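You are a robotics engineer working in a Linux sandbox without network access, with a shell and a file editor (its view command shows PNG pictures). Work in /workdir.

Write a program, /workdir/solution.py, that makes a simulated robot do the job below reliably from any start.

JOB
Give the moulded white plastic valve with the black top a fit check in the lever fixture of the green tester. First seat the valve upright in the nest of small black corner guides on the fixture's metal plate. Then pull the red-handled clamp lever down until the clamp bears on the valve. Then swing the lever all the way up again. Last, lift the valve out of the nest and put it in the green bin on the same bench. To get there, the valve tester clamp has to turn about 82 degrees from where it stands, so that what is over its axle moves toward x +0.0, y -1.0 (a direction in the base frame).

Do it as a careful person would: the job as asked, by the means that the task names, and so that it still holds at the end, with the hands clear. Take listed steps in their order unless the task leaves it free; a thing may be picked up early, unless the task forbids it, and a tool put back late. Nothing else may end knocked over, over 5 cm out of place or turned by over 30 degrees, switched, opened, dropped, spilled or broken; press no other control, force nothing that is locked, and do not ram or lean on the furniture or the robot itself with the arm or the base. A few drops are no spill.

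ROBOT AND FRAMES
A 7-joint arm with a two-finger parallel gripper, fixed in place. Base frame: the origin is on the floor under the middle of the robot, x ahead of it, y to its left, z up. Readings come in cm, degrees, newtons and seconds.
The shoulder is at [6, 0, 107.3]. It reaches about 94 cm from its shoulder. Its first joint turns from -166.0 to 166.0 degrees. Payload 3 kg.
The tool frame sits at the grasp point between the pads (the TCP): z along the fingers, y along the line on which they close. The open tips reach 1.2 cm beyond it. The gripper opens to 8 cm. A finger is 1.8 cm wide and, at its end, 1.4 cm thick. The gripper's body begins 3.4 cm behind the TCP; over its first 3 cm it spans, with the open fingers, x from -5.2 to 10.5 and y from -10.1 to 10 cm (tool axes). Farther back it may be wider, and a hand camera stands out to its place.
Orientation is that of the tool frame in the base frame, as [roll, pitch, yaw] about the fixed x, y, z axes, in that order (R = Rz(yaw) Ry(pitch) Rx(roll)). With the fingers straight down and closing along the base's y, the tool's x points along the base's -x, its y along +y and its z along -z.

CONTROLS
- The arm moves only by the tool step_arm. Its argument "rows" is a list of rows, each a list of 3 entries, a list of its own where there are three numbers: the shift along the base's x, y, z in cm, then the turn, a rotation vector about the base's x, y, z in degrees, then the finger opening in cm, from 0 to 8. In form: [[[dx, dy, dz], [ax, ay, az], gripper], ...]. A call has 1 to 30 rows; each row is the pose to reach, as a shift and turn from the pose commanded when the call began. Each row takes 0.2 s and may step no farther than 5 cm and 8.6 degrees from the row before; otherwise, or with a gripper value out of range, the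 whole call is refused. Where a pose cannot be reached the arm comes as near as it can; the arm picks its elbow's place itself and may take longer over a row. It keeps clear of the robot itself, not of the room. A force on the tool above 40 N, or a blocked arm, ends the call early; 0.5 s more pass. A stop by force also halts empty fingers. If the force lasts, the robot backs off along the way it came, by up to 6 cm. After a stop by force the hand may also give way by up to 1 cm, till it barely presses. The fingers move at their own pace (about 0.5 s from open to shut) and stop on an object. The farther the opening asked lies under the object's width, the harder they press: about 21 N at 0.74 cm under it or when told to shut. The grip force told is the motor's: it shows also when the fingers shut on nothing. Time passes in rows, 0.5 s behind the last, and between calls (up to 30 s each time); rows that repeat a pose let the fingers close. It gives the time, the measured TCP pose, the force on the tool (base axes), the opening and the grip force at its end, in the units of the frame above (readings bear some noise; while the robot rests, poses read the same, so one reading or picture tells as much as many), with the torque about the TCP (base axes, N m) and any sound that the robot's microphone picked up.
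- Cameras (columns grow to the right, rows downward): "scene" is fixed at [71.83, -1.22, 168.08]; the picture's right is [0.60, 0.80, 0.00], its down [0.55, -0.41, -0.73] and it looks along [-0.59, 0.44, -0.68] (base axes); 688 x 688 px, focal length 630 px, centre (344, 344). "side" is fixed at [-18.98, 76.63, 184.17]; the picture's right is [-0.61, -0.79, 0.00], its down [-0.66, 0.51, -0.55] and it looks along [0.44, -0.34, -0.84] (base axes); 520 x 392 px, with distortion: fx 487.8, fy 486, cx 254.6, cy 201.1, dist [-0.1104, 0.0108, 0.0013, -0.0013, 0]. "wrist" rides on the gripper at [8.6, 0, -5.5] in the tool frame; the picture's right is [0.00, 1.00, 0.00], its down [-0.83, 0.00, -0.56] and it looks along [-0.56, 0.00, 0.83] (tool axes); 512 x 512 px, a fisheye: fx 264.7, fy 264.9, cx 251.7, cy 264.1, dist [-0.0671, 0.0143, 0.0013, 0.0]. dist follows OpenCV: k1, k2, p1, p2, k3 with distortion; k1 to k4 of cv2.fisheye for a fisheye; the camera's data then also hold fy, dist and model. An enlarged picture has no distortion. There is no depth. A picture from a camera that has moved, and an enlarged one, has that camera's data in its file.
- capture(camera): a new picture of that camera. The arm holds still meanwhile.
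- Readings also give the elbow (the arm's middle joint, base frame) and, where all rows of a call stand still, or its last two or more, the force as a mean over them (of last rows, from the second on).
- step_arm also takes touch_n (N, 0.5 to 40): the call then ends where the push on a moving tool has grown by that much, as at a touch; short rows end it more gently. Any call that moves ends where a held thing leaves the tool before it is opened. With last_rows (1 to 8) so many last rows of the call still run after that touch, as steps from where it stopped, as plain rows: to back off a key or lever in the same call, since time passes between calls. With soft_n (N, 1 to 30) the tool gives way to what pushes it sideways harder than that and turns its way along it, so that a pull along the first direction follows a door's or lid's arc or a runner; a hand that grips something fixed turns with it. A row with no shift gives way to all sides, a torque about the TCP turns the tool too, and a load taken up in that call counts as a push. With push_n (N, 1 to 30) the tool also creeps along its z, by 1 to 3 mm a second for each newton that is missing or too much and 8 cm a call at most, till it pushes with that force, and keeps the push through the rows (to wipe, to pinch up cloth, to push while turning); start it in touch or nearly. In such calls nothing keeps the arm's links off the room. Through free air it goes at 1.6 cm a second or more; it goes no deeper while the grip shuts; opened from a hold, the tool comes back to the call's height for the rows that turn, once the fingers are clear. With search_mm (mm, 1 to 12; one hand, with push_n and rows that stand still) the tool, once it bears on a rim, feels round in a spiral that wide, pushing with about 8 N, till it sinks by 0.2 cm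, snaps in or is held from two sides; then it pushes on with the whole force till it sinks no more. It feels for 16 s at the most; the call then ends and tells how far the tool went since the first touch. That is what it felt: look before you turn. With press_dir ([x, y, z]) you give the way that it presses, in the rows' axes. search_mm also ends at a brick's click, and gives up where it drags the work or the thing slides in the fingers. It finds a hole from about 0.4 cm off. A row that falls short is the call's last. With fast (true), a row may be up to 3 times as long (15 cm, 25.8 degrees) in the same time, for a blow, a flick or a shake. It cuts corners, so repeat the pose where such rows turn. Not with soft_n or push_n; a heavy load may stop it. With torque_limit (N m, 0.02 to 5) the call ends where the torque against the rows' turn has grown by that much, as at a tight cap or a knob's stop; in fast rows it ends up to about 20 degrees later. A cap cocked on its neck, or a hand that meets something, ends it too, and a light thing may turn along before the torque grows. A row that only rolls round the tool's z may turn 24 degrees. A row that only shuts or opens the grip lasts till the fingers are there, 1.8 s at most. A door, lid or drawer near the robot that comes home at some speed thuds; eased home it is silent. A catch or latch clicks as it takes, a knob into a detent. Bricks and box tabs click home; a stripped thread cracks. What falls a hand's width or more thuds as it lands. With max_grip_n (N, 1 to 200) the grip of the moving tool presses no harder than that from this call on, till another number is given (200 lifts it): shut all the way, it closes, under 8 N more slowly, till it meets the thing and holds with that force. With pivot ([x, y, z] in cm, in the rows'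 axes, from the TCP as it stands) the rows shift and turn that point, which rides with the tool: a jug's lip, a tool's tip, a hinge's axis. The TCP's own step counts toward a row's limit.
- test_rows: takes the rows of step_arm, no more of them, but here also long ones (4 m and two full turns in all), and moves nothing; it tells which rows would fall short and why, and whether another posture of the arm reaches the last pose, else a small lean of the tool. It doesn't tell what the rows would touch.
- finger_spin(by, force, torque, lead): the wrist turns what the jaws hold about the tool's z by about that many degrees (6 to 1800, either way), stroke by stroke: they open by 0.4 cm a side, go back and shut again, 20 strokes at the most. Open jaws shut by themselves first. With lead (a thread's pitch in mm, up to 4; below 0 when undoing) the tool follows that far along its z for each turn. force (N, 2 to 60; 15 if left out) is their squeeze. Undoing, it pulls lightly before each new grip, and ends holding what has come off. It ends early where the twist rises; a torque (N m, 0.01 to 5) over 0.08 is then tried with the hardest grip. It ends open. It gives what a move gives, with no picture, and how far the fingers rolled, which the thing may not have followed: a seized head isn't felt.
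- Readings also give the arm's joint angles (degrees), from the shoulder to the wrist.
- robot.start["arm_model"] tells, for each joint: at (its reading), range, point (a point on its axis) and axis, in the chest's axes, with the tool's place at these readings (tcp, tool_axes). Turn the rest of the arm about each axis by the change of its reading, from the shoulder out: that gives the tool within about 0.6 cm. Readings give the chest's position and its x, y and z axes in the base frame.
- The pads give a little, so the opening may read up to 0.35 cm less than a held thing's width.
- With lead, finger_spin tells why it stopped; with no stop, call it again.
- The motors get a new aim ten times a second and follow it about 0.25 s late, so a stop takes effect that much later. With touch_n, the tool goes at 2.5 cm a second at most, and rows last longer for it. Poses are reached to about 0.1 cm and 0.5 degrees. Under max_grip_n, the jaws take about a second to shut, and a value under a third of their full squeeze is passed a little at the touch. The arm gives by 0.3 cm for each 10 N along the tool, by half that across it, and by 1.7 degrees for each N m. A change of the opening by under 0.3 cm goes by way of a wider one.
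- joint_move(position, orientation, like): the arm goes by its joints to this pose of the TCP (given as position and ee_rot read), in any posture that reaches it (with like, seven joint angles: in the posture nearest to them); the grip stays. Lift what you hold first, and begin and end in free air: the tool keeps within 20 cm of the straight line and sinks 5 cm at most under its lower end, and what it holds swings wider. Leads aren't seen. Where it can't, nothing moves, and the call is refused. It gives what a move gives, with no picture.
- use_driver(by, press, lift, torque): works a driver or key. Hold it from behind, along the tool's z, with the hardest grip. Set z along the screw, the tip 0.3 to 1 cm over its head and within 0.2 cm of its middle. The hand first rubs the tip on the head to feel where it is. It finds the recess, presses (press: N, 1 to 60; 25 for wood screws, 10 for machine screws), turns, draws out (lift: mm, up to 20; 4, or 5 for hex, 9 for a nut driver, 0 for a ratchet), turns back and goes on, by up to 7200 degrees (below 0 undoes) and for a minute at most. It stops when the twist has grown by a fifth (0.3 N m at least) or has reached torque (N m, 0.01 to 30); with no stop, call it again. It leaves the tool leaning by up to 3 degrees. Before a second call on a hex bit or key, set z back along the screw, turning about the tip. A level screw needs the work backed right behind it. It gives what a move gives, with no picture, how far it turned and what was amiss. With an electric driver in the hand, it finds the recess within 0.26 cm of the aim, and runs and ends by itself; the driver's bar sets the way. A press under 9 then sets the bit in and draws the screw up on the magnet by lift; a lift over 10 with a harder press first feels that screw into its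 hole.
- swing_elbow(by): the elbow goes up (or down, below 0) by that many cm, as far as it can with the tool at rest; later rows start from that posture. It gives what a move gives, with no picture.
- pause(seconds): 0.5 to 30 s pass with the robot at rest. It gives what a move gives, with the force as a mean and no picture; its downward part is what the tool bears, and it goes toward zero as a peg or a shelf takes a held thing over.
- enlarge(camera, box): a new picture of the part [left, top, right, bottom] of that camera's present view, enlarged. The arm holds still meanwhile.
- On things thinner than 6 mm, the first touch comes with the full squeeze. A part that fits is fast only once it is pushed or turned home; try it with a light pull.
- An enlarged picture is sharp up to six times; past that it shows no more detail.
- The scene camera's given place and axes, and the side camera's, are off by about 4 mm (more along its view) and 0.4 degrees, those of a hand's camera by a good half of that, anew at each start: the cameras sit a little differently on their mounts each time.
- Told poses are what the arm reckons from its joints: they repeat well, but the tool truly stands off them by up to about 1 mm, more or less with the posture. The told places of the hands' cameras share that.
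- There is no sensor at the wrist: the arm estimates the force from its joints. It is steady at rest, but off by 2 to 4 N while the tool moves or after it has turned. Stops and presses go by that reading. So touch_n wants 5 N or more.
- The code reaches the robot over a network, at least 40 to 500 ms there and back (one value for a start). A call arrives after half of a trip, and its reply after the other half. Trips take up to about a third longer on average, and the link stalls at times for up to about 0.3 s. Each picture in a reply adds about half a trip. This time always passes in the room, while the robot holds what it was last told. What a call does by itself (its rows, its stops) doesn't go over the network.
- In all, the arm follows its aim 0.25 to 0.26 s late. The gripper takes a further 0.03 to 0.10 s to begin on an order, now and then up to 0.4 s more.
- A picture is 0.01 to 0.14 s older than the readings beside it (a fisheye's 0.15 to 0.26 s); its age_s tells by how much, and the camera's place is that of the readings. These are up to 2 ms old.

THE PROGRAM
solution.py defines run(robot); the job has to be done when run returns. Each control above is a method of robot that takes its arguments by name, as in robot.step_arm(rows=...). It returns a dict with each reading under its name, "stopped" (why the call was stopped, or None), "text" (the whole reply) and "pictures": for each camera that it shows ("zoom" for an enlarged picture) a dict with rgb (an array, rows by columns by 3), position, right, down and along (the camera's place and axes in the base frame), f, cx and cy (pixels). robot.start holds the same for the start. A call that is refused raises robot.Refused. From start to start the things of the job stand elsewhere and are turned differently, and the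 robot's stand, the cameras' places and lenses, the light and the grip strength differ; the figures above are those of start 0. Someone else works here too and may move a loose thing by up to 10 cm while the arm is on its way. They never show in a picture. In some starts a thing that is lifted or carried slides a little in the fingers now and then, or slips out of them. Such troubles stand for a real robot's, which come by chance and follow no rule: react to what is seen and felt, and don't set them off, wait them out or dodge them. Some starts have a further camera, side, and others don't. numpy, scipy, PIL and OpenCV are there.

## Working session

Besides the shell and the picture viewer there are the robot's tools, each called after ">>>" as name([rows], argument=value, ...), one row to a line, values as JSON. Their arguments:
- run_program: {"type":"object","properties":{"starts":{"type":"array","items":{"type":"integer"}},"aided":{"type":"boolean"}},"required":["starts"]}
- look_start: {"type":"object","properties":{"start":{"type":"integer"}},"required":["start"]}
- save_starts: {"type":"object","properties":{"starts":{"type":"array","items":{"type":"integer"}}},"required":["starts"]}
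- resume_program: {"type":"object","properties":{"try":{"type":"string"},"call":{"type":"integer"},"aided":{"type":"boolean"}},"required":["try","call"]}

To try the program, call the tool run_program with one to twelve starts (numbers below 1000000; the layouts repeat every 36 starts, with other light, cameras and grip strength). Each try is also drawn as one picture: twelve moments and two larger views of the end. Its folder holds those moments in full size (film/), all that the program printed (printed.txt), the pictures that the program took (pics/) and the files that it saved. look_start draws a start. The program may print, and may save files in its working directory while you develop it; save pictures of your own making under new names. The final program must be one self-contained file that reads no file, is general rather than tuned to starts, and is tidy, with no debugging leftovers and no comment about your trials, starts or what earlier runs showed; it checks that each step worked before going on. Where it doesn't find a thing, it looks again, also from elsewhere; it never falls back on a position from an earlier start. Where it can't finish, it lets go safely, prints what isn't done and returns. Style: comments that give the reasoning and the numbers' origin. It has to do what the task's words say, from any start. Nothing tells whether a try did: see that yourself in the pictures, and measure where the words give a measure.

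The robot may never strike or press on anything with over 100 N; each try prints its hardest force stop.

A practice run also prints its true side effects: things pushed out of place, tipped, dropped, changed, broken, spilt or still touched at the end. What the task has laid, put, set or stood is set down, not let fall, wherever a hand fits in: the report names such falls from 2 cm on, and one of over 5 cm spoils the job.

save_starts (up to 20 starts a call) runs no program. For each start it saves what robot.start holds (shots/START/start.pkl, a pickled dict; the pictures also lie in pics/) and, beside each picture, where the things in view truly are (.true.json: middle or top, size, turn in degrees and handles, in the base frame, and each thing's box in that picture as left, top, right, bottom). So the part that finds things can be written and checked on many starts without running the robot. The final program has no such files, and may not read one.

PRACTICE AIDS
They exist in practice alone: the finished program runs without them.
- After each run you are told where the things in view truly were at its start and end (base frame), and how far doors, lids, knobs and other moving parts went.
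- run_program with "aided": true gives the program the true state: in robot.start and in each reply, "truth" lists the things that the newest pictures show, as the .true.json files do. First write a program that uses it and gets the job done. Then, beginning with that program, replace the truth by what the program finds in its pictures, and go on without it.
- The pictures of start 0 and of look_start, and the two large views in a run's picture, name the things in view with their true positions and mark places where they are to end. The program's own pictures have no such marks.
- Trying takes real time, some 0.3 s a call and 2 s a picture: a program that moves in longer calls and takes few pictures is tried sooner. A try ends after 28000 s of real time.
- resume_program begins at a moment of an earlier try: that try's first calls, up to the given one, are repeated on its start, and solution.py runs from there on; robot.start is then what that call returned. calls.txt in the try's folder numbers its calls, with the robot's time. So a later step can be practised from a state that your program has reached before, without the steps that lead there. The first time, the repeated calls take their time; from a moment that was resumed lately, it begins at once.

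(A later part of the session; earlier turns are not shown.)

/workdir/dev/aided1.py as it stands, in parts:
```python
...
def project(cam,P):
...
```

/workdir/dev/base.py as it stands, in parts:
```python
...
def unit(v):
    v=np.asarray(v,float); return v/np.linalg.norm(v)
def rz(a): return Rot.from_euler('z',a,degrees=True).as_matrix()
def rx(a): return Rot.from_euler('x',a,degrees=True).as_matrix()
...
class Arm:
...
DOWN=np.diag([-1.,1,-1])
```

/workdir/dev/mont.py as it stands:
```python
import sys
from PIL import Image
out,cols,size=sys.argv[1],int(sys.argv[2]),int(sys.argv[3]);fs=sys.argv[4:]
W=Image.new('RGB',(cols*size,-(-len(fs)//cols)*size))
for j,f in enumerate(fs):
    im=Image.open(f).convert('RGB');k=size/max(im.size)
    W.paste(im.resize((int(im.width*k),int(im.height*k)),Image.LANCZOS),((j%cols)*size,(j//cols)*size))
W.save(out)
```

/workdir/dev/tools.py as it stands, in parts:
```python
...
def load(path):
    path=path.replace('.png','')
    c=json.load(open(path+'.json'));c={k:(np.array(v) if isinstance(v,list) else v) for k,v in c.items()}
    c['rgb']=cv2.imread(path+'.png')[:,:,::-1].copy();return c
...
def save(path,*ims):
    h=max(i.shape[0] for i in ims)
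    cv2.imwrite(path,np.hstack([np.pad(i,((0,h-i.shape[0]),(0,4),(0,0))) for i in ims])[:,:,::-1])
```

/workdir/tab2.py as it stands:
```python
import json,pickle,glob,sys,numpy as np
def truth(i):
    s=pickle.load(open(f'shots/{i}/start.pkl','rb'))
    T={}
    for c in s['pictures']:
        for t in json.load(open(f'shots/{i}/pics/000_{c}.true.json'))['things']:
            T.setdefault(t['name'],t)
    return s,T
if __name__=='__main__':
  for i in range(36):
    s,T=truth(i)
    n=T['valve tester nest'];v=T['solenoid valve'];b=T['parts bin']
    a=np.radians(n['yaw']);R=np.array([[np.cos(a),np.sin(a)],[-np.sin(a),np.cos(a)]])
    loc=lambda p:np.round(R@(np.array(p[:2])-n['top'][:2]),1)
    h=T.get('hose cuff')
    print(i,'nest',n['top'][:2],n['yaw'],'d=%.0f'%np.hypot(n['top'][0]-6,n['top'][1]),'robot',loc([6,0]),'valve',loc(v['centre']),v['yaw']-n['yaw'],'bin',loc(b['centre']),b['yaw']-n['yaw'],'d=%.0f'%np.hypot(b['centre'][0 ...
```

```bash
cd /workdir; head -48 runs/007_start0/printed.txt | cut -c1-260; echo ------; grep -v -E "^(position|ee_rot|contact|wrist_t|width|grip_f|joint|elbow|chest)" runs/007_start26/printed.txt | cut -c1-220
```

```text
above 18.4 [-7.7, 45.05, 96.58] F [ 2.6 -1.  -0.4] w 5.21 0.0 None ([-25.8, 8.3, 13.2], [19.6, 35.3, 88.3], -67.0, 0)
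down 20.7 [-6.1, 45.63, 89.83] F [0.8 0.2 0.6] w 5.21 0.0 None ([-25.7, 8.3, 6.3], [19.6, 35.3, 88.3], -67.0, 0)
grip 22.1 [-6.11, 45.62, 89.83] F [1.  0.3 0.6] w 0.0 16.5 None ([-25.7, 8.3, 6.3], [19.6, 35.3, 88.3], -67.0, 0)
carry 24.2 [-6.12, 45.7, 97.37] F [-0.2 -1.2 -1.1] w 0.0 16.6 None ([-25.0, 6.6, 13.6], [19.6, 35.3, 88.3], -67.0, 0)
carry 26.2 [-5.88, 58.5, 97.3] F [ 1.1 -1.3  0.4] w 0.0 16.3 None ([-24.5, -25.1, 6.3], [19.6, 35.3, 88.3], -67.0, 0)
carry 27.8 [-5.87, 60.36, 96.71] F [0.8 0.3 1.1] w 0.0 16.5 None ([-24.6, -26.7, 5.3], [19.6, 35.3, 88.3], -67.0, 0)
carry 28.8 [-5.87, 60.35, 96.71] F [ 1.6 -0.6  1.4] w 0.0 16.0 None ([-24.6, -26.7, 5.3], [19.6, 35.3, 88.3], -67.0, 0)
touch 31.3 [-5.9, 60.4, 95.23] F [-0.8  0.5 -0.3] w 0.0 16.7 None ([-24.8, -26.4, 3.8], [19.6, 35.3, 88.3], -67.0, 0)
open 32.5 [-5.9, 60.4, 95.24] F [-1.  -0.4 -0.5] w 5.19 0.1 None ([-24.8, -26.4, 3.8], [19.6, 35.3, 88.3], -67.0, 0)
seated 34.2 [-5.86, 58.66, 101.95] F [ 0.1  2.7 -3. ] w 5.19 0.1 None ([-24.0, -26.2, 10.7], [19.6, 35.3, 88.3], -67.0, 0)
above 40.0 [-6.26, 31.35, 106.45] F [ 0.4  1.1 -1.4] w 5.19 0.0 None ([-23.3, 5.9, 20.9], [19.6, 35.3, 88.3], -67.0, 0)
down 42.3 [-4.67, 31.96, 99.63] F [-0.5  2.4 -0.7] w 5.19 0.0 None ([-22.5, 5.1, 14.0], [19.6, 35.3, 88.3], -67.0, 0)
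grip 43.7 [-4.68, 31.96, 99.64] F [ 0.2  1.4 -0.7] w 0.0 16.2 None ([-22.5, 5.1, 14.0], [19.6, 35.3, 88.3], -67.0, 0)
carry 45.8 [-4.67, 31.96, 107.12] F [ 1.1  2.4 -2.4] w 0.0 16.8 None ([-21.7, 5.1, 21.4], [19.6, 35.3, 88.3], -67.0, 0)
carry 47.9 [-4.52, 40.05, 107.15] F [ 0.7 -1.4 -1.2] w 0.0 16.6 None ([-18.2, -13.3, 21.2], [19.6, 35.3, 88.3], -67.0, 0)
carry 50.5 [-4.54, 51.05, 103.64] F [-1.2 -0.1 -0.6] w 0.0 16.7 None ([-14.5, -23.5, 17.4], [19.6, 35.3, 88.3], -67.0, 0)
carry 51.7 [-4.57, 51.99, 102.61] F [ 2.2  0.6 -0.7] w 0.0 16.3 None ([-14.4, -24.4, 16.3], [19.6, 35.3, 88.3], -67.0, 0)
touch 54.2 [-4.53, 52.04, 101.15] F [-1.3  1.  -1. ] w 0.0 16.5 None ([-14.5, -24.4, 14.9], [19.6, 35.3, 88.3], -67.0, 0)
open 55.6 [-4.53, 52.04, 101.16] F [-0.6  0.5 -1.8] w 5.16 0.0 None ([-14.5, -24.5, 14.8], [19.6, 35.3, 88.3], -67.0, 0)
seated 57.2 [-4.57, 50.32, 107.92] F [-3.4  1.7  0. ] w 5.16 0.1 None ([-14.3, -22.8, 21.6], [19.6, 35.3, 88.3], -67.0, 0)
above 64.5 [-6.32, 29.72, 106.42] F [-3.5  0.2  0.7] w 5.16 0.0 None ([-12.2, 22.4, 19.6], [19.6, 35.3, 88.3], -67.0, 0)
down 66.8 [-4.73, 30.31, 99.58] F [-1.8 -1.2 -0.4] w 5.16 0.1 None ([-12.3, 20.8, 12.7], [19.6, 35.3, 88.3], -67.0, 0)
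grip 68.2 [-4.74, 30.31, 99.59] F [-1.5 -1.6 -1.3] w 0.0 16.7 None ([-12.3, 20.8, 12.7], [19.6, 35.3, 88.3], -67.0, 0)
carry 70.3 [-4.77, 30.29, 107.19] F [-1.2 -0.5 -1.9] w 0.0 16.6 None ([-11.4, 20.9, 20.3], [19.6, 35.3, 88.3], -67.0, 0)
carry 72.4 [-4.57, 38.52, 107.08] F [-1.5 -1.1 -0.2] w 0.0 16.6 None ([-21.7, 4.8, 21.3], [19.6, 35.3, 88.3], -67.0, 0)
carry 75.0 [-4.58, 49.46, 103.58] F [-1.7  0.6  0.2] w 0.0 16.2 None ([-25.6, -5.5, 18.3], [19.6, 35.3, 88.3], -67.0, 0)
carry 76.2 [-4.62, 50.52, 102.66] F [-3.1  0.   1. ] w 0.0 16.1 None ([-26.0, -6.5, 17.4], [19.6, 35.3, 88.3], -67.0, 0)
touch 78.7 [-4.62, 50.52, 101.12] F [1.1 1.1 0.6] w 0.0 16.6 None ([-26.2, -6.5, 15.9], [19.6, 35.3, 88.3], -67.0, 0)
open 80.1 [-4.61, 50.53, 101.13] F [1.6 0.3 0.3] w 5.24 0.1 None ([-26.2, -6.6, 15.9], [19.6, 35.3, 88.3], -67.0, 0)
seated 81.7 [-4.56, 48.78, 107.93] F [ 1.9  2.5 -0.9] w 5.24 0.1 None ([-24.8, -4.9, 22.6], [19.6, 35.3, 88.3], -67.0, 0)
above 88.6 [-5.93, 27.4, 107.77] F [ 1.5  2.1 -0.2] w 5.24 0.1 None ([2.1, 27.7, 18.0], [19.6, 35.3, 88.3], -67.0, 0)
down 90.5 [-4.96, 27.8, 104.51] F [ 1.4  0.5 -2.3] w 5.24 0.0 None ([1.5, 26.5, 14.8], [19.6, 35.3, 88.3], -67.0, 0)
grip 91.9 [-4.97, 27.8, 104.51] F [ 0.   0.7 -1.2] w 0.0 16.9 None ([1.5, 26.5, 14.8], [19.6, 35.3, 88.3], -67.0, 0)
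carry 94.0 [-4.9, 27.79, 112.03] F [ 0.8  2.  -3.4] w 0.0 16.3 None ([2.7, 26.8, 22.3], [19.6, 35.3, 88.3], -67.0, 0)
carry 97.2 [-4.57, 48.49, 112.01] F [2.1 0.9 0.5] w 0.0 16.3 None ([-20.8, -10.3, 27.9], [19.6, 35.3, 88.3], -67.0, 0)
carry 98.6 [-4.52, 52.41, 110.73] F [ 1.   0.5 -2.1] w 0.0 17.1 None ([-21.3, -14.2, 26.9], [19.6, 35.3, 88.3], -67.0, 0)
carry 99.6 [-4.54, 52.39, 110.72] F [ 0.9  0.4 -1.7] w 0.0 16.6 None ([-21.3, -14.2, 26.9], [19.6, 35.3, 88.3], -67.0, 0)
touch 102.1 [-4.55, 52.35, 109.2] F [1.4 2.  2.1] w 0.0 16.7 None ([-21.5, -14.3, 25.4], [19.6, 35.3, 88.3], -67.0, 0)
open 103.5 [-4.55, 52.36, 109.21] F [1.9 1.  2.2] w 5.19 0.0 None ([-21.5, -14.3, 25.4], [19.6, 35.3, 88.3], -67.0, 0)
seated 105.2 [-4.52, 50.68, 116.0] F [1.  2.1 0.4] w 5.19 0.0 None ([-20.3, -12.3, 32.0], [19.6, 35.3, 88.3], -67.0, 0)
pre 110.7 [-4.52, 48.41, 129.44] F [ 1.1 -0.4  0.3] w 4.99 0.1 None ([-19.4, -20.3, 40.7], [19.6, 35.3, 88.3], -67.0, 0)
at 112.4 [-4.56, 50.86, 127.56] F [-1.5  0.8  1. ] w 4.99 0.0 None ([-20.0, -22.3, 38.4], [19.6, 35.3, 88.3], -67.0, 0)
grip 113.7 [-4.53, 50.82, 127.55] F [1.3 1.  2.2] w 0.0 16.8 None ([-20.0, -22.3, 38.3], [19.6, 35.3, 88.3], -67.0, 0)
arc 8 116.7 [-4.56, 37.29, 119.61] F [-1.   1.9  4.3] w 0.0 16.5 None ([-20.3, -11.1, 32.1], [19.6, 35.3, 88.3], -67.0, 0)
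arc touch 118.1 [-4.55, 37.3, 119.52] F [-0.6 -0.6 -2. ] w 0.0 16.4 None ([-20.3, -11.0, 32.0], [19.6, 35.3, 88.3], -67.0, 0)
rest 119.5 [-4.55, 37.3, 119.52] F [-0.4 -1.  -1.6] w 0.0 17.3 None ([-20.4, -11.0, 32.0], [19.6, 35.3, 88.3], -67.0, 0)
{'name': 'valve tester clamp', 'centre': [20.0, 74.5, 106.8], 'handles': [[20.0, 74.0, 112.8]], 'moves': 'turns', 'axis': [-1.0, 0.0, 0.0], 'pivot': [20.0, 75.5, 95.8], 'now': 85.0, 'shut_open': [-3.0, 85.0]}
arc 81 121.4 [-4.55, 38.1, 125.46] F [-0.1 -1.4 -4.5] w 0.0 16.2 None ([-19.5, -12.2, 38.0], [19.6, 35.3, 88.3], -67.0, 0)
------
above 18.4 [15.94, 28.99, 96.59] F [-0.6  1.9 -1.6] w 5.2 0.0 None ([0.3, -0.0, 8.5], [14.6, 30.1, 88.3], -129.0, 0)
down 20.5 [14.68, 30.09, 89.75] F [ 1.2  2.1 -0.6] w 5.2 0.1 None ([0.3, 0.0, 1.4], [14.6, 30.1, 88.3], -129.0, 0)
grip 21.6 [14.67, 30.07, 89.75] F [ 1.1  2.1 -0.4] w 3.18 40.2 None ([0.3, 0.0, 1.4], [14.6, 30.1, 88.3], -129.0, 0)
carry 23.5 [14.6, 30.0, 97.33] F [-0.6  1.6 -1.9] w 3.18 39.9 None ([0.3, 0.1, 1.4], [14.5, 30.0, 95.9], -129.0, 0)
carry 26.1 [19.99, 50.99, 97.29] F [ 1.2  1.2 -2.3] w 3.18 40.0 None ([0.3, -0.0, 1.4], [20.0, 51.0, 95.8], -180.0, 0)
carry 28.2 [20.02, 61.97, 93.73] F [ 0.   1.9 -2.1] w 3.18 40.3 None ([0.3, 0.0, 1.4], [20.0, 62.0, 92.3], -180.0, 0)
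carry 29.3 [19.99, 62.95, 92.84] F [-0.4  2.2 -1.7] w 3.18 40.0 None ([0.3, -0.0, 1.4], [20.0, 63.0, 91.4], -180.0, 0)
STOP clock: 31.7
stopped in row 6: the force on the tool changed by as much as was asked; the commanded pose now lies on the row's line, as far along as the tool got
touch 31.7 [20.01, 62.94, 91.74] F [ 1.3 -2.1  0.2] w 3.18 40.4 stopped in row 6: the force on the tool changed by as much as was asked; the commanded pose now lies on the row's line, as far along as the tool got ([0.3, 
open 32.8 [20.01, 62.94, 91.74] F [ 1.4 -1.6 -0.6] w 5.19 0.1 None ([0.3, 0.0, 1.4], [20.0, 63.0, 90.3], -180.0, 0)
seated 34.4 [20.03, 61.27, 98.53] F [ 0.   0.2 -0.6] w 5.19 0.1 None ([0.3, 0.0, 8.4], [20.0, 63.0, 90.3], -180.0, 0)
pre 38.0 [20.06, 63.46, 118.36] F [ 1.1  0.1 -1.3] w 5.03 0.1 None ([14.5, 0.1, 24.0], [20.0, 63.0, 90.3], -180.0, 0)
at 40.0 [20.06, 68.96, 113.96] F [ 1.2 -0.8 -0.1] w 5.03 0.2 None ([17.1, 0.0, 17.5], [20.0, 63.0, 90.3], -180.0, 0)
grip 42.2 [19.96, 68.95, 114.0] F [ 1.4 -1.8  0.1] w 2.19 19.7 None ([17.1, -0.0, 17.5], [20.0, 63.0, 90.3], -180.0, 0)
arc 8 46.1 [19.97, 52.37, 98.39] F [-0.6 -1.6 -1. ] w 2.19 19.1 None ([-2.6, -0.1, 13.1], [20.0, 63.0, 90.3], -180.0, 0)
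STOP clock: 50.8
stopped in row 20: the force on the tool changed by as much as was asked; the commanded pose now lies on the row's line, as far along as the tool got
arc touch 50.8 [19.98, 52.2, 95.52] F [-0.4 -0.4  1.6] w 2.19 20.1 stopped in row 20: the force on the tool changed by as much as was asked; the commanded pose now lies on the row's line, as far along as the tool got ([-
rest 52.0 [19.98, 52.2, 95.52] F [-2.  -2.   0.8] w 2.19 20.2 None ([-4.4, -0.0, 11.2], [20.0, 63.0, 90.3], -180.0, 0)
{'name': 'valve tester clamp', 'centre': [20.0, 59.5, 95.6], 'handles': [[20.0, 53.5, 95.7]], 'moves': 'turns', 'axis': [-1.0, 0.0, 0.0], 'pivot': [20.0, 70.5, 95.8], 'now': -0.6, 'shut_open': [-3.0, 85.0]}
arc 81 56.4 [19.97, 67.7, 113.84] F [-4.  -1.7  0.2] w 2.19 19.6 None ([15.9, -0.0, 18.0], [20.0, 63.0, 90.3], -180.0, 0)
STOP clock: 59.3
stopped in row 11: the force on the tool changed by as much as was asked; the commanded pose now lies on the row's line, as far along as the tool got
arc touch 59.3 [19.97, 68.99, 114.01] F [-1.2 -0.4 -0.2] w 2.19 19.9 stopped in row 11: the force on the tool changed by as much as was asked; the commanded pose now lies on the row's line, as far along as the tool got (
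rest 60.5 [19.97, 68.99, 114.01] F [-2.2 -3.1 -0.5] w 2.19 20.0 None ([17.0, 0.0, 17.6], [20.0, 63.0, 90.3], -180.0, 0)
open 62.1 [19.98, 68.99, 114.01] F [ 0.4  0.5 -0.1] w 5.0 0.0 None ([17.0, 0.0, 17.6], [20.0, 63.0, 90.3], -180.0, 0)
{'name': 'valve tester clamp', 'centre': [20.0, 69.5, 106.8], 'handles': [[20.0, 69.0, 112.8]], 'moves': 'turns', 'axis': [-1.0, 0.0, 0.0], 'pivot': [20.0, 70.5, 95.8], 'now': 85.0, 'shut_open': [-3.0, 85.0]}
above 67.0 [20.05, 61.31, 98.56] F [0.5 0.8 1. ] w 5.19 0.1 None ([0.4, 0.1, 8.4], [20.0, 63.0, 90.3], -180.0, 0)
down 69.2 [20.06, 63.03, 91.8] F [0.4 1.2 0.2] w 5.19 0.2 None ([0.4, 0.1, 1.4], [20.0, 63.0, 90.3], -180.0, 0)
grip 70.3 [20.07, 63.02, 91.8] F [ 0.3  1.  -0.1] w 3.18 39.8 None ([0.4, -0.0, 1.4], [20.1, 63.0, 90.3], -180.0, 0)
carry 71.8 [20.04, 61.63, 97.1] F [ 1.4  1.6 -1.4] w 3.18 40.0 None ([0.4, 0.0, 1.4], [20.0, 61.6, 95.6], -180.0, 0)
carry 74.2 [20.08, 42.99, 97.28] F [-0.1  0.5 -0.8] w 3.18 39.7 None ([0.4, -0.0, 1.4], [20.1, 43.0, 95.8], -180.0, 0)
STOP clock: 76.6
stopped in row 9: the held thing left the tool; the commanded pose is now the measured one
carry 76.6 [41.4, 44.09, 97.1] F [ 2.8 -0.8 -2.1] w 0.0 30.3 stopped in row 9: the held thing left the tool; the commanded pose is now the measured one ([2.7, 12.4, 8.4], [29.0, 43.5, 88.3], 180.0, 0)
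above 80.1 [28.66, 41.93, 96.76] F [ 0.2 -0.6  0.4] w 5.17 0.0 None ([0.6, -0.4, 8.6], [29.0, 43.5, 88.3], 180.0, 0)
down 82.1 [28.72, 43.62, 89.99] F [0.  1.8 0.1] w 5.17 0.0 None ([0.5, -0.3, 1.6], [29.0, 43.5, 88.3], 180.0, 0)
grip 83.8 [28.73, 43.62, 90.01] F [-0.2  2.4  0. ] w 3.18 40.2 None ([0.5, 0.0, 1.6], [28.7, 43.5, 88.3], 180.0, 0)
carry 85.3 [28.69, 42.26, 95.28] F [ 0.1  1.6 -0.2] w 3.18 40.2 None ([0.6, -0.0, 1.6], [28.7, 42.1, 93.6], 180.0, 0)
carry 87.0 [19.65, 43.1, 97.48] F [ 0.9 -0.5 -1.1] w 3.18 40.0 None ([0.6, 0.0, 1.7], [19.6, 42.9, 95.7], -180.0, 0)
STOP clock: 91.0
stopped in row 17: the held thing left the tool; the commanded pose is now the measured one
carry 91.0 [62.38, 45.55, 97.34] F [0.7 1.1 1.3] w 0.0 30.9 stopped in row 17: the held thing left the tool; the commanded pose is now the measured one ([2.9, 11.8, 8.7], [50.5, 44.8, 88.3], -180.0, 0)
above 94.4 [50.36, 43.2, 96.68] F [0.2 0.6 0.5] w 5.17 0.1 None ([0.5, -0.2, 8.5], [50.5, 44.8, 88.3], -180.0, 0)
down 96.6 [50.35, 44.92, 89.98] F [ 0.9 -0.4  0. ] w 5.17 0.0 None ([0.5, -0.2, 1.6], [50.5, 44.8, 88.3], -180.0, 0)
grip 97.8 [50.34, 44.92, 89.98] F [1.1 0.2 0.7] w 3.18 40.3 None ([0.5, -0.1, 1.6], [50.4, 44.8, 88.3], 180.0, 0)
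carry 99.3 [50.36, 43.56, 95.24] F [ 1.2  0.5 -1.2] w 3.18 39.8 None ([0.6, -0.0, 1.6], [50.4, 43.4, 93.6], 180.0, 0)
carry 102.4 [19.89, 43.1, 97.45] F [1.7 1.3 1.2] w 0.0 31.4 None ([7.8, -4.9, 9.1], [24.8, 37.7, 86.7], 169.0, 90)
STOP clock: 103.3
stopped in row 1: the held thing left the tool; the commanded pose is now the measured one
carry 103.3 [20.06, 43.06, 97.4] F [ 1.6  0.3 -0.8] w 0.0 30.9 stopped in row 1: the held thing left the tool; the commanded pose is now the measured one ([7.8, -4.7, 9.1], [24.8, 37.7, 86.7], 169.0, 90)
touch 112.4 [68.71, 45.95, 89.69] F [-0.2  1.5  1.4] w 5.17 0.0 None ([8.7, 43.9, 0.8], [24.8, 37.7, 86.7], 169.0, 90)
open 113.3 [68.71, 45.95, 89.7] F [0.  1.4 1.3] w 5.17 0.0 None ([8.7, 43.9, 0.9], [24.8, 37.7, 86.7], 169.0, 90)
```

View /workdir/runs/007_start0/film.png

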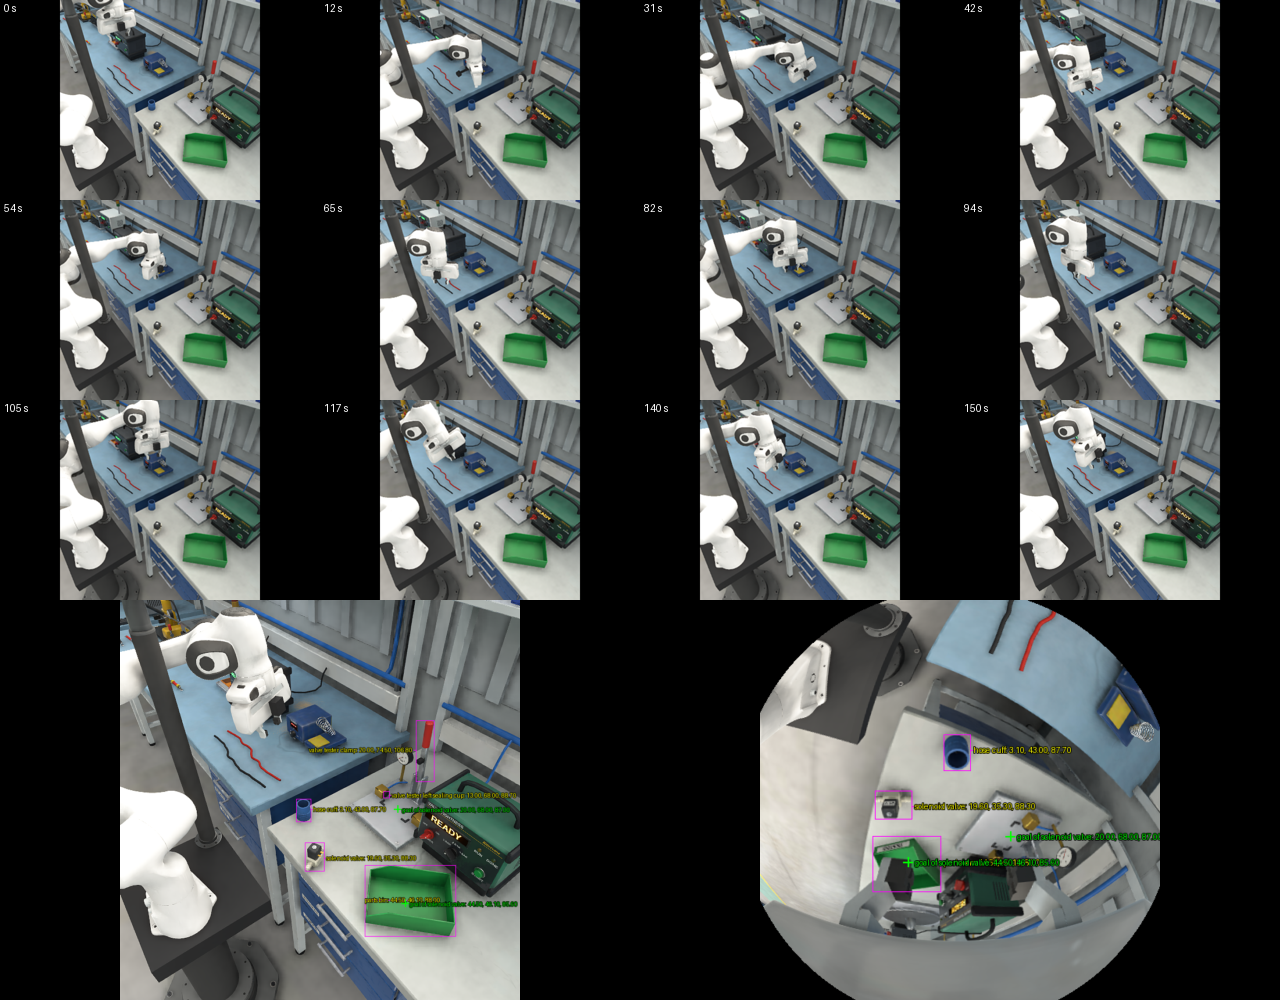

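```bash
cd /workdir; cat >> dev/tools.py <<'E'
def ray(cam,uv):
    uv=np.atleast_2d(np.array(uv,float));f=cam['f'];fy=cam.get('fy',f)
    K=np.array([[f,0,cam['cx']],[0,fy,cam['cy']],[0,0,1.]]);m=cam.get('model')
    if m=='fisheye':
        d=np.stack([(uv[:,0]-cam['cx'])/f,(uv[:,1]-cam['cy'])/fy],1);td=np.linalg.norm(d,axis=1)+1e-12;t=td.copy();k=cam['dist']
        for _ in range(8): t=td/(1+k[0]*t**2+k[1]*t**4+k[2]*t**6+k[3]*t**8)
        v=np.c_[d/td[:,None]*np.sin(t)[:,None],np.cos(t)]
    else:
        d=cv2.undistortPoints(uv[:,None],K,np.array(cam['dist'],float) if m else None)[:,0];v=np.c_[d,np.ones(len(d))]
    v=v@np.array([cam['right'],cam['down'],cam['along']]);return v/np.linalg.norm(v,axis=1)[:,None]
def hit(cam,uv,z):
    d=ray(cam,uv);return cam['position']+d*((z-cam['position'][2])/d[:,2])[:,None]
E
python3 - <<'E'
import sys;sys.path.insert(0,'dev');sys.path.insert(0,'.')
from tools import *
from tab2 import truth
k=688/460
for i,uv in ((0,(152,408)),(12,(92*k,247*k)),(13,((800-460)*k,388*k)),(17,((570-460)*k,(690-460)*k)),(11,((1793-1380)*k,(1085-920)*k)),(25,((577-460)*k,243*k))):
    print(i,hit(load(f'shots/{i}/pics/000_scene'),uv,74).round(1))
for i in range(40):
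    s,T=truth(i);print(i,s['position'],s['joint angles'],s['elbow'],T['valve tester nest']['top'][:2])
E
python3 dev/mont.py /tmp/a.png 4 480 shots/{0,6,10,11,12,25,31,17}/pics/000_side.png shots/{0,6,12,25}/pics/000_wrist.png
```

```text
0 [[-17.   17.6  74. ]]
12 [[-16.4  18.2  74. ]]
13 [[-15.2  16.6  74. ]]
17 [[-15.8  16.7  74. ]]
11 [[-42.4  83.3  74. ]]
25 [[-15.8  17.   74. ]]
0 [-16.69, 37.52, 126.69] [49.0, -39.6, 48.7, 109.9, 28.9, 97.5, 94.4] [-9.19, -8.0, 135.11] [20.0, 68.0]
1 [2.6, 42.11, 132.56] [87.3, -20.8, 5.5, 102.7, 2.0, 98.0, 92.7] [4.99, -3.48, 139.8] [20.0, 63.0]
2 [47.14, 6.43, 132.41] [3.1, -21.9, 4.3, 104.0, 1.6, 97.8, 7.3] [1.8, 0.39, 139.7] [58.7, 37.5]
3 [7.6, 53.04, 131.79] [82.2, -1.6, 5.9, 83.8, 0.1, 97.8, 88.3] [6.12, 7.39, 139.11] [15.0, 63.0]
4 [47.67, -14.63, 135.9] [-13.9, -15.1, -4.3, 92.1, -1.1, 102.9, -18.2] [5.61, -0.51, 140.0] [62.2, 26.9]
5 [38.74, -22.91, 127.01] [-24.8, -27.6, -7.5, 116.8, -3.5, 90.6, -31.5] [-1.18, 2.08, 139.1] [73.0, 20.0]
6 [-4.66, 41.78, 123.82] [62.6, -28.2, 32.2, 117.4, 14.5, 87.1, 90.8] [-1.91, -5.69, 138.5] [20.0, 63.0]
7 [3.6, 49.4, 128.84] [43.0, -14.4, 42.2, 97.8, 9.7, 92.9, 84.8] [0.81, 2.71, 139.41] [15.0, 63.0]
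8 [30.57, 34.44, 129.31] [51.3, -22.4, 2.4, 109.2, 0.9, 93.1, 53.6] [3.0, -3.19, 139.71] [25.0, 63.0]
9 [51.92, -2.31, 134.87] [-0.6, -12.7, -1.9, 91.3, -0.4, 101.3, -2.6] [7.09, -0.31, 139.89] [63.0, -20.0]
10 [-12.89, 46.78, 123.8] [73.0, -12.4, 34.5, 105.2, 7.0, 85.1, 106.2] [1.5, 1.21, 139.6] [20.0, 68.0]
11 [-7.53, 40.38, 125.84] [80.1, -25.5, 21.8, 115.0, 9.1, 88.8, 99.9] [1.81, -6.11, 139.09] [20.0, 68.0]
12 [-12.71, 35.92, 123.86] [41.1, -52.5, 47.0, 118.7, 36.3, 100.4, 81.7] [-14.3, -9.7, 131.0] [15.0, 63.0]
13 [25.74, 38.37, 127.27] [58.6, -21.8, 3.2, 111.7, 1.3, 90.1, 61.7] [3.49, -3.2, 139.71] [15.0, 63.0]
14 [-0.17, 48.51, 135.55] [96.5, -6.7, 0.7, 83.8, 0.1, 102.9, 97.2] [5.41, 4.5, 139.6] [20.0, 63.0]
15 [29.68, 42.18, 130.75] [57.7, -11.1, 2.6, 96.1, 0.5, 95.0, 60.3] [6.8, 1.9, 139.91] [20.0, 63.0]
16 [40.81, 16.78, 136.52] [18.1, -24.0, 5.3, 99.3, 2.2, 104.6, 23.3] [0.7, -0.9, 139.51] [25.0, 63.0]
17 [-13.68, 46.59, 123.79] [75.4, -12.0, 33.3, 105.1, 6.5, 85.0, 107.6] [1.68, 1.31, 139.59] [20.0, 63.0]
18 [13.04, 46.05, 131.63] [75.3, -13.8, 5.0, 97.6, 1.2, 96.2, 80.3] [5.41, 0.61, 139.9] [20.0, 63.0]
19 [-2.11, 39.47, 128.76] [59.1, -31.6, 29.6, 112.6, 15.1, 95.3, 86.4] [-2.91, -6.9, 137.98] [20.0, 63.0]
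20 [28.47, 24.53, 126.61] [39.5, -39.2, 5.1, 125.9, 3.3, 93.1, 43.7] [-5.0, -8.11, 136.99] [20.0, 63.0]
21 [-15.12, 46.1, 123.85] [87.7, -10.6, 24.2, 104.8, 4.3, 84.8, 111.2] [2.7, 1.7, 139.7] [25.0, 63.0]
22 [50.03, 24.96, 131.55] [28.6, -6.5, 0.9, 89.9, 0.1, 96.7, 29.4] [10.01, 2.3, 139.61] [25.0, 63.0]
23 [39.69, 11.11, 127.29] [10.4, -35.1, 5.3, 122.1, 3.0, 92.8, 14.9] [-5.4, -1.28, 137.92] [44.6, 58.7]
24 [39.25, 17.96, 135.25] [19.1, -26.4, 6.2, 103.1, 2.8, 103.2, 25.3] [-0.59, -1.3, 139.3] [20.0, 68.0]
25 [-20.16, 35.78, 123.72] [61.0, -35.6, 47.5, 114.6, 25.4, 91.2, 103.0] [-6.0, -9.19, 136.19] [15.0, 63.0]
26 [48.84, 19.77, 130.29] [18.9, -13.7, 5.0, 99.5, 1.1, 93.9, 23.7] [6.29, 0.81, 139.9] [20.0, 63.0]
27 [37.51, 0.71, 134.33] [0.3, -37.0, 0.6, 112.6, 0.4, 104.4, 0.8] [-6.4, 0.01, 137.49] [65.8, 30.4]
28 [51.14, -3.47, 129.93] [-1.6, -17.0, -2.3, 103.3, -0.7, 93.6, -3.7] [4.61, -0.29, 139.89] [58.7, 30.4]
29 [-0.89, 48.44, 134.12] [98.5, -7.8, -0.4, 87.3, -0.1, 100.5, 98.0] [5.5, 3.93, 139.71] [20.0, 68.0]
30 [19.03, -32.81, 134.7] [-60.2, -30.9, -5.1, 107.6, -2.7, 103.2, -65.2] [0.8, 7.6, 138.6] [63.0, -20.0]
31 [-10.44, 55.06, 130.54] [100.0, 6.5, 7.3, 75.7, -0.9, 97.8, 107.2] [2.89, 11.31, 137.79] [20.0, 68.0]
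32 [46.46, 23.43, 133.22] [27.2, -12.5, 2.4, 93.8, 0.5, 98.7, 29.6] [6.91, 0.89, 139.91] [20.0, 63.0]
33 [45.92, -18.55, 134.85] [-19.0, -16.2, -4.6, 94.8, -1.4, 101.3, -23.6] [4.88, -0.33, 139.89] [58.7, 23.3]
34 [26.93, 32.02, 134.64] [48.4, -26.2, 5.7, 104.1, 2.6, 101.9, 54.1] [1.01, -4.41, 139.3] [15.0, 63.0]
35 [24.38, 39.0, 128.75] [59.8, -21.3, 3.8, 109.0, 1.4, 92.2, 63.5] [3.6, -3.01, 139.69] [15.0, 63.0]
36 [34.1, 22.78, 128.51] [23.0, -33.9, 10.7, 118.9, 6.0, 94.5, 32.4] [-4.6, -2.81, 138.1] [20.0, 68.0]
37 [41.42, 29.07, 126.22] [36.3, -17.5, 2.5, 109.4, 0.8, 88.1, 38.7] [4.48, -0.7, 139.89] [20.0, 63.0]
38 [34.12, 25.11, 128.63] [35.4, -30.6, 4.5, 116.9, 2.3, 93.6, 39.4] [-1.7, -4.69, 138.69] [58.7, 37.5]
39 [40.82, 23.63, 135.55] [28.3, -18.9, 4.4, 96.3, 1.4, 102.6, 32.7] [3.51, -0.59, 139.88] [15.0, 63.0]
```

View /tmp/a.png

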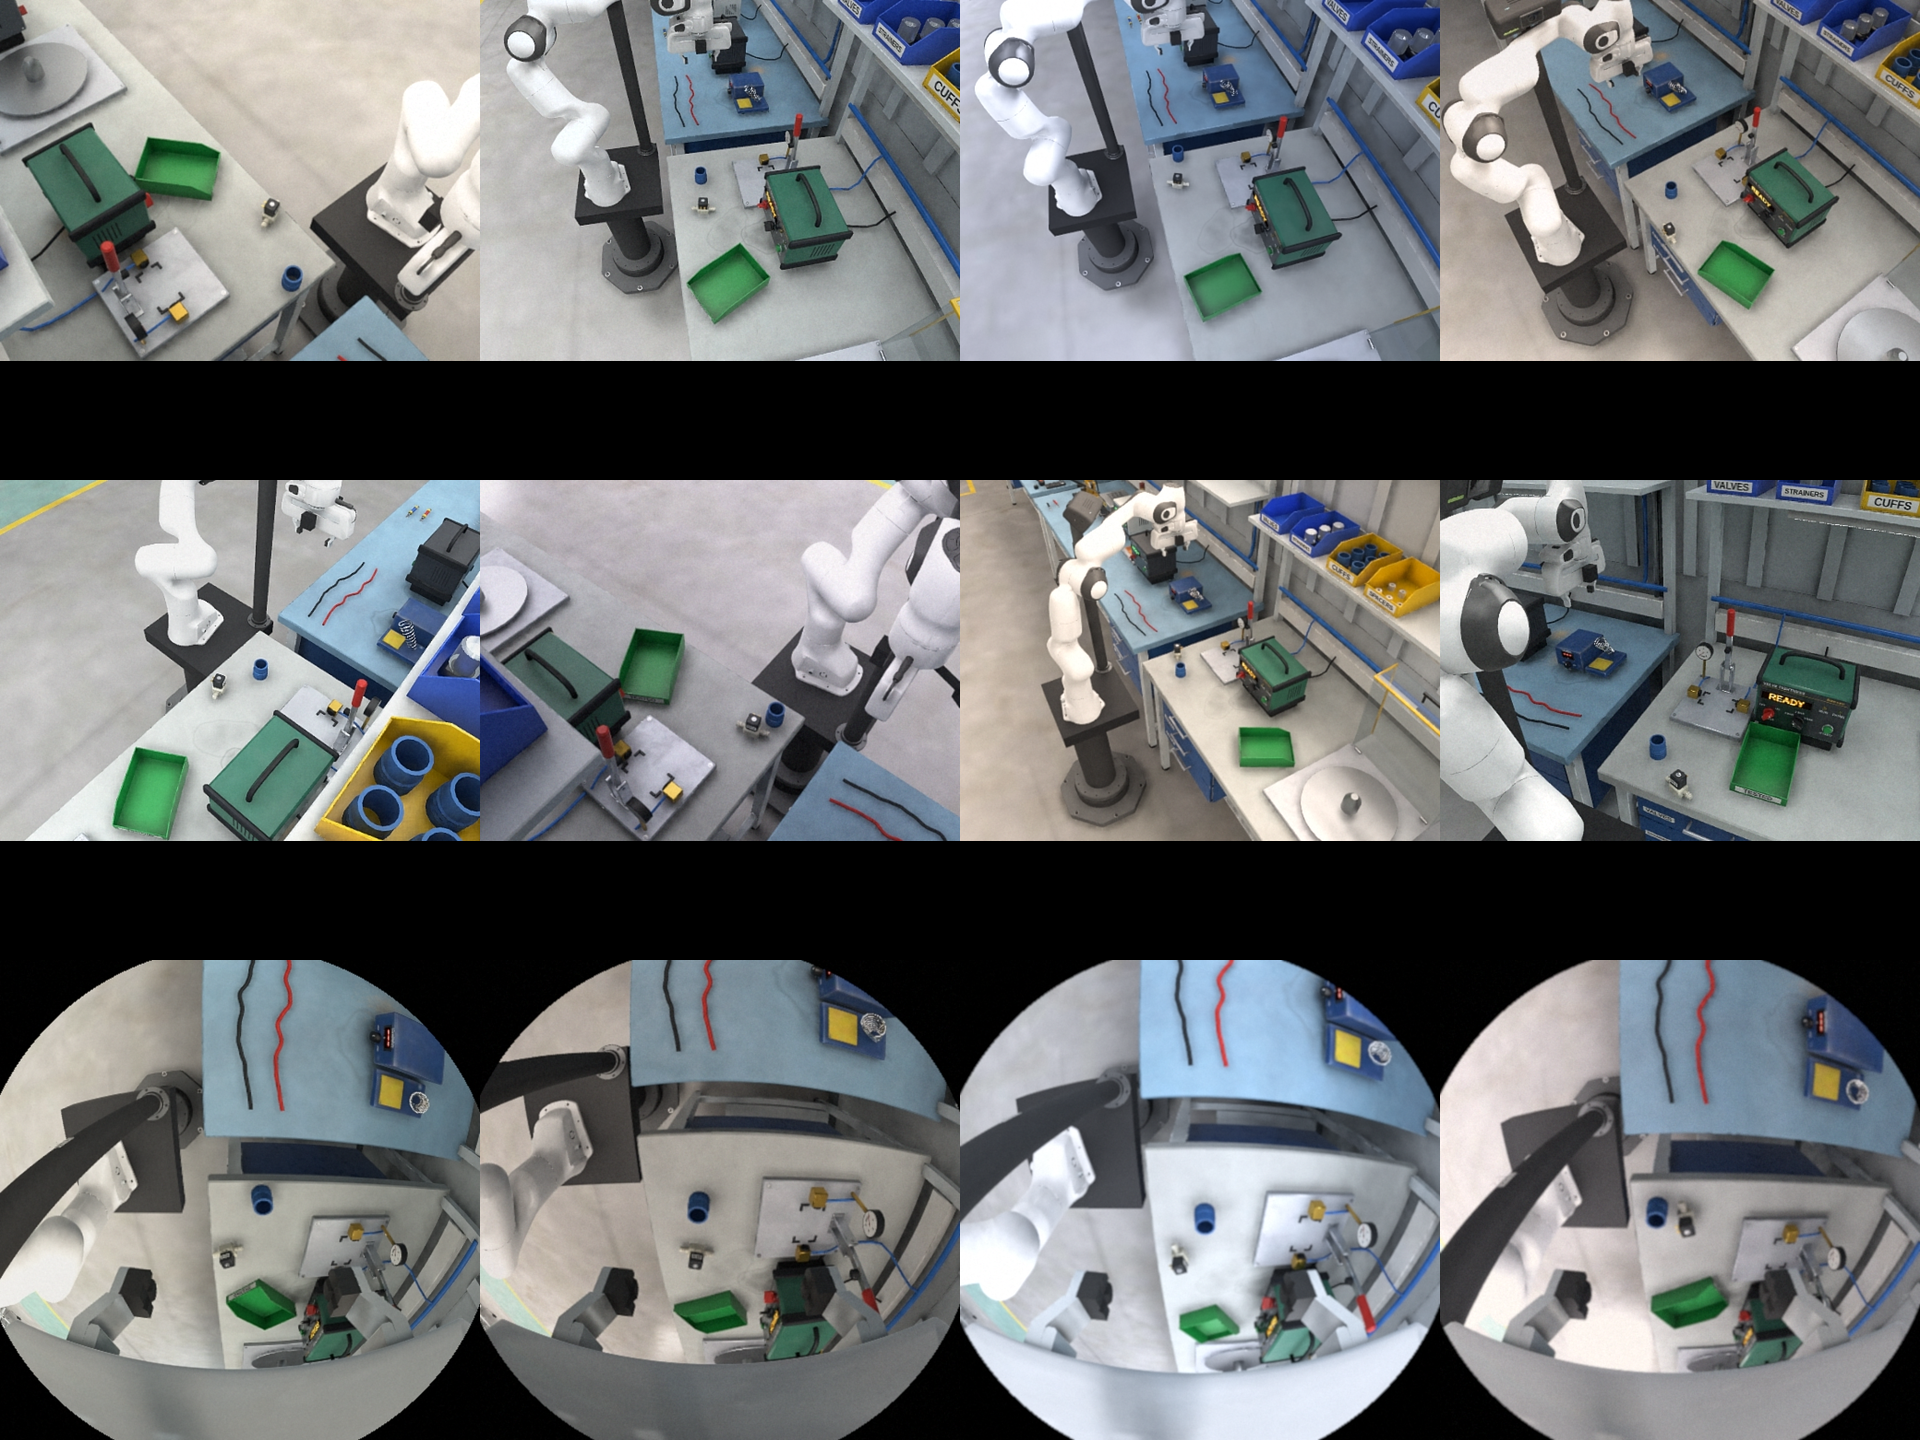

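```bash
cd /workdir; ls runs/007_start0/film | head -20; head -12 runs/007_start0/calls.txt; python3 - <<'E'
import sys;sys.path.insert(0,'dev');sys.path.insert(0,'.')
from tools import *
L=pickle.load(open('runs/007_start0/log.pkl','rb'))
for l in L[:5]: print(l['tag'],l['position'],l['ee_rot'])
ims=[]
for f in ('shots/0/pics/000_scene','shots/31/pics/000_side','shots/13/pics/000_scene','shots/11/pics/000_side'):
    c=load(f);im=cv2.resize(c['rgb'],None,fx=1.0 if 'scene' in f else 1.3,fy=1.0 if 'scene' in f else 1.3);k=im.shape[1]/c['rgb'].shape[1]
    for z in range(74,175,10):
        u=project(c,np.array([-16,17,z]))[0]*k;cv2.circle(im,(int(u[0]),int(u[1])),2,(255,0,0),-1);cv2.putText(im,str(z),(int(u[0])+4,int(u[1])),0,.4,(255,255,0))
    ims.append(im)
save('/tmp/a.png',*ims[:2]);save('/tmp/b.png',*ims[2:])
E
python3 dev/mont.py /tmp/c.png 2 1000 /tmp/a.png /tmp/b.png; python3 - <<'E'
from PIL import Image
a=Image.open('/tmp/a.png');b=Image.open('/tmp/b.png');W=Image.new('RGB',(a.width,a.height*2));W.paste(a,(0,0));W.paste(b,(0,a.height));W.save('/tmp/c.png')
E
```

```text
00_0s.png
01_12s.png
02_31s.png
03_42s.png
04_54s.png
05_65s.png
06_82s.png
07_94s.png
08_105s.png
09_117s.png
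10_140s.png
11_150s.png
1 3.3 s step_arm
2 5.3 s step_arm
3 5.6 s capture
4 7.8 s step_arm
5 8.1 s enlarge
6 11.5 s step_arm
7 11.8 s enlarge
8 14.0 s step_arm
9 15.1 s step_arm
10 15.4 s capture
11 18.4 s step_arm
12 18.7 s enlarge
far [-6.07, 43.71, 107.0] [179.8, 0.1, -153.9]
nest [-9.33, 49.9, 100.04] [-180.0, 0.1, 166.0]
nest [-2.88, 49.88, 100.0] [179.8, 0.0, -114.1]
valve [-6.12, 41.7, 103.02] [179.8, 0.0, -154.0]
pregrasp [-7.7, 45.05, 96.58] [167.3, 6.1, 138.1]
```

View /tmp/c.png

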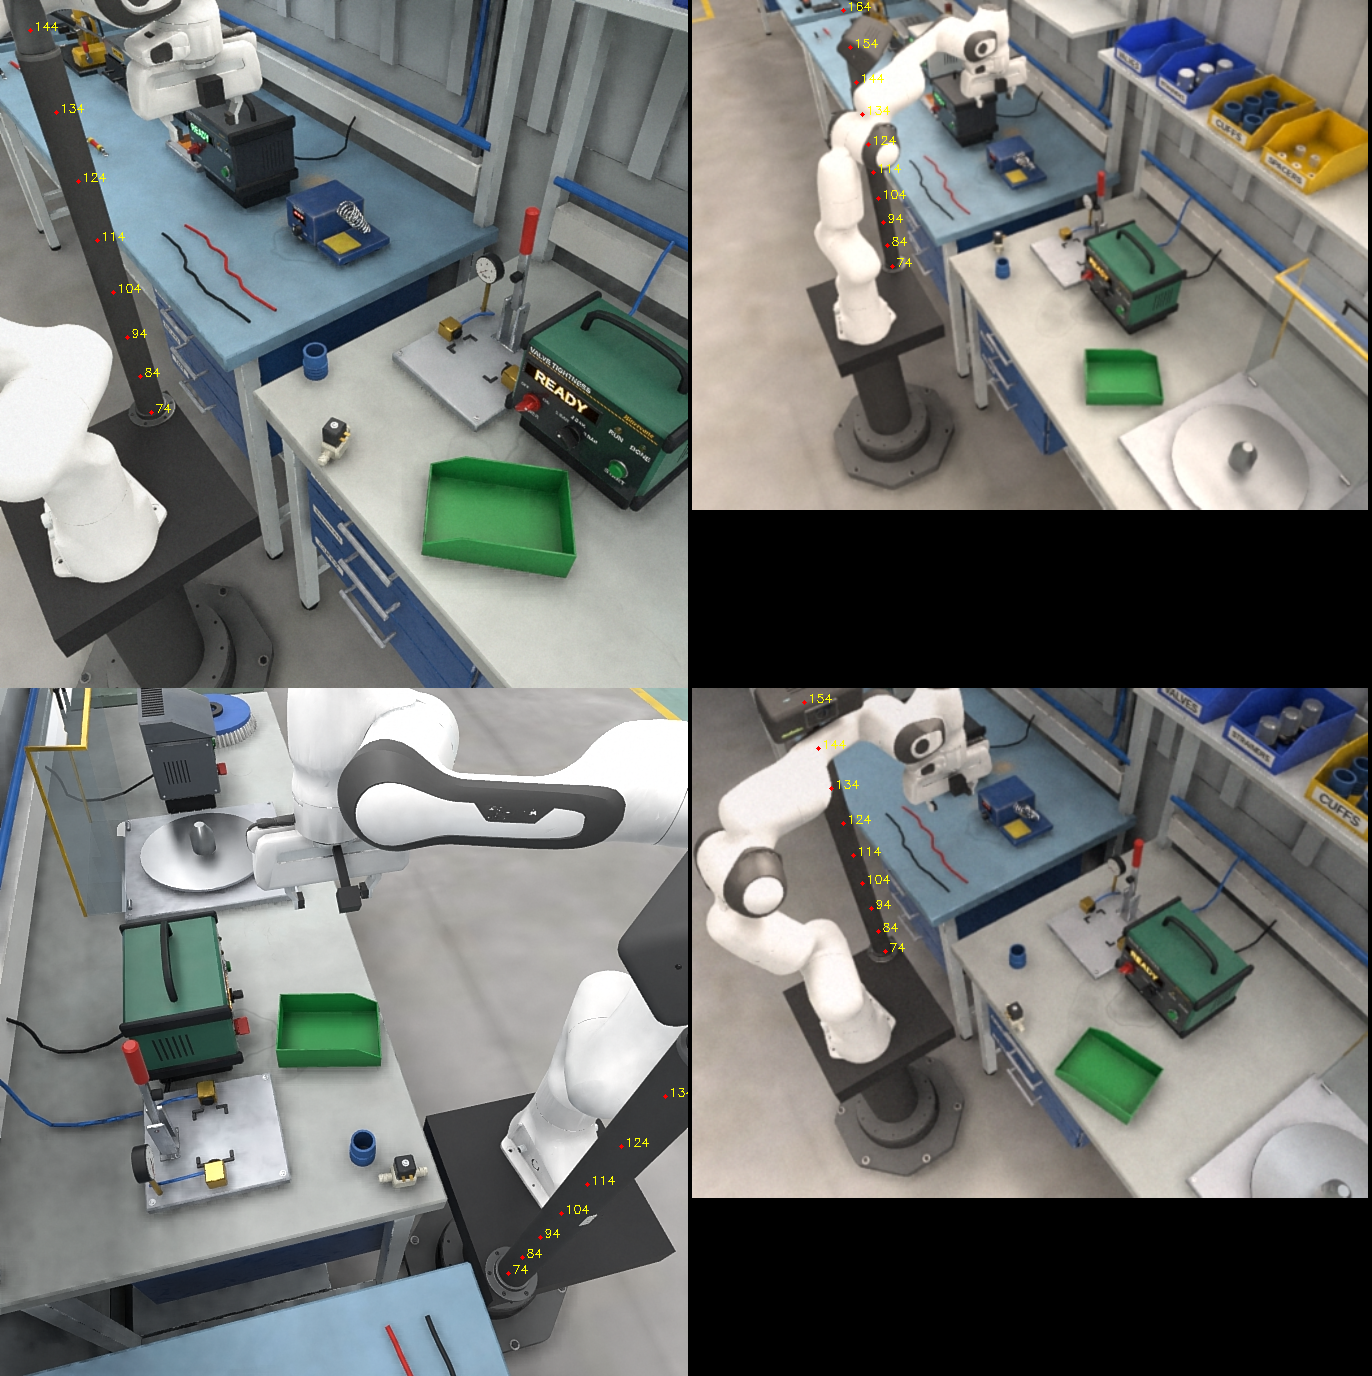

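```bash
cd /workdir; cat dev/base.py > solution.py; cat >> solution.py <<'E'
def hand(yaw,lean): return rz(yaw)@rx(lean)@rz(90)@DOWN
def fk(robot,q):
    m=robot.start['arm_model'];R=np.eye(3);t=np.zeros(3)
    for a,p,ax,x in zip(m['at'],m['point'],m['axis'],q):
        Q=Rot.from_rotvec(unit(ax)*(x-a),degrees=True).as_matrix();p=np.array(p)
        t=t+R@(p-Q@p);R=R@Q
    C=np.array(robot.start['chest axes']).T
    return C@(R@m['tcp']+t)+robot.start['chest position'],C@R@np.array(m['tool_axes']).T
def jm(robot,q):
    p,R=fk(robot,q)
    try:
        r=robot.joint_move(position=p.tolist(),orientation=Rot.from_matrix(R).as_euler('xyz',degrees=True).tolist(),like=list(q))
        print('OK',q,p.round(1),r['clock'],r['position'],r['joint angles'],r['stopped'],r['contact_force']);return True
    except robot.Refused as e:
        print('REFUSED',q,p.round(1),e);return False
def run(robot):
    A=Arm(robot)
    print(fk(robot,robot.start['joint angles']))
    r=robot.test_rows(rows=[[[36,14,0],[0,0,0],8]]);print(r)
    r=robot.test_rows(rows=[[[0,0,-5],[0,0,0],8]]);print(r)
    if jm(robot,[70,-10,0,95,0,95,0]): return
    q=robot.start['joint angles']
    for q in ([100,-40,40,110,20,95,90],[150,-40,0,110,0,105,90],[150,-55,0,90,0,140,90],[150,-70,0,110,0,140,90],[60,-70,0,110,0,140,60],[60,-30,0,105,0,105,30]):
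        jm(robot,q)
E
```

```text
(no output)
```

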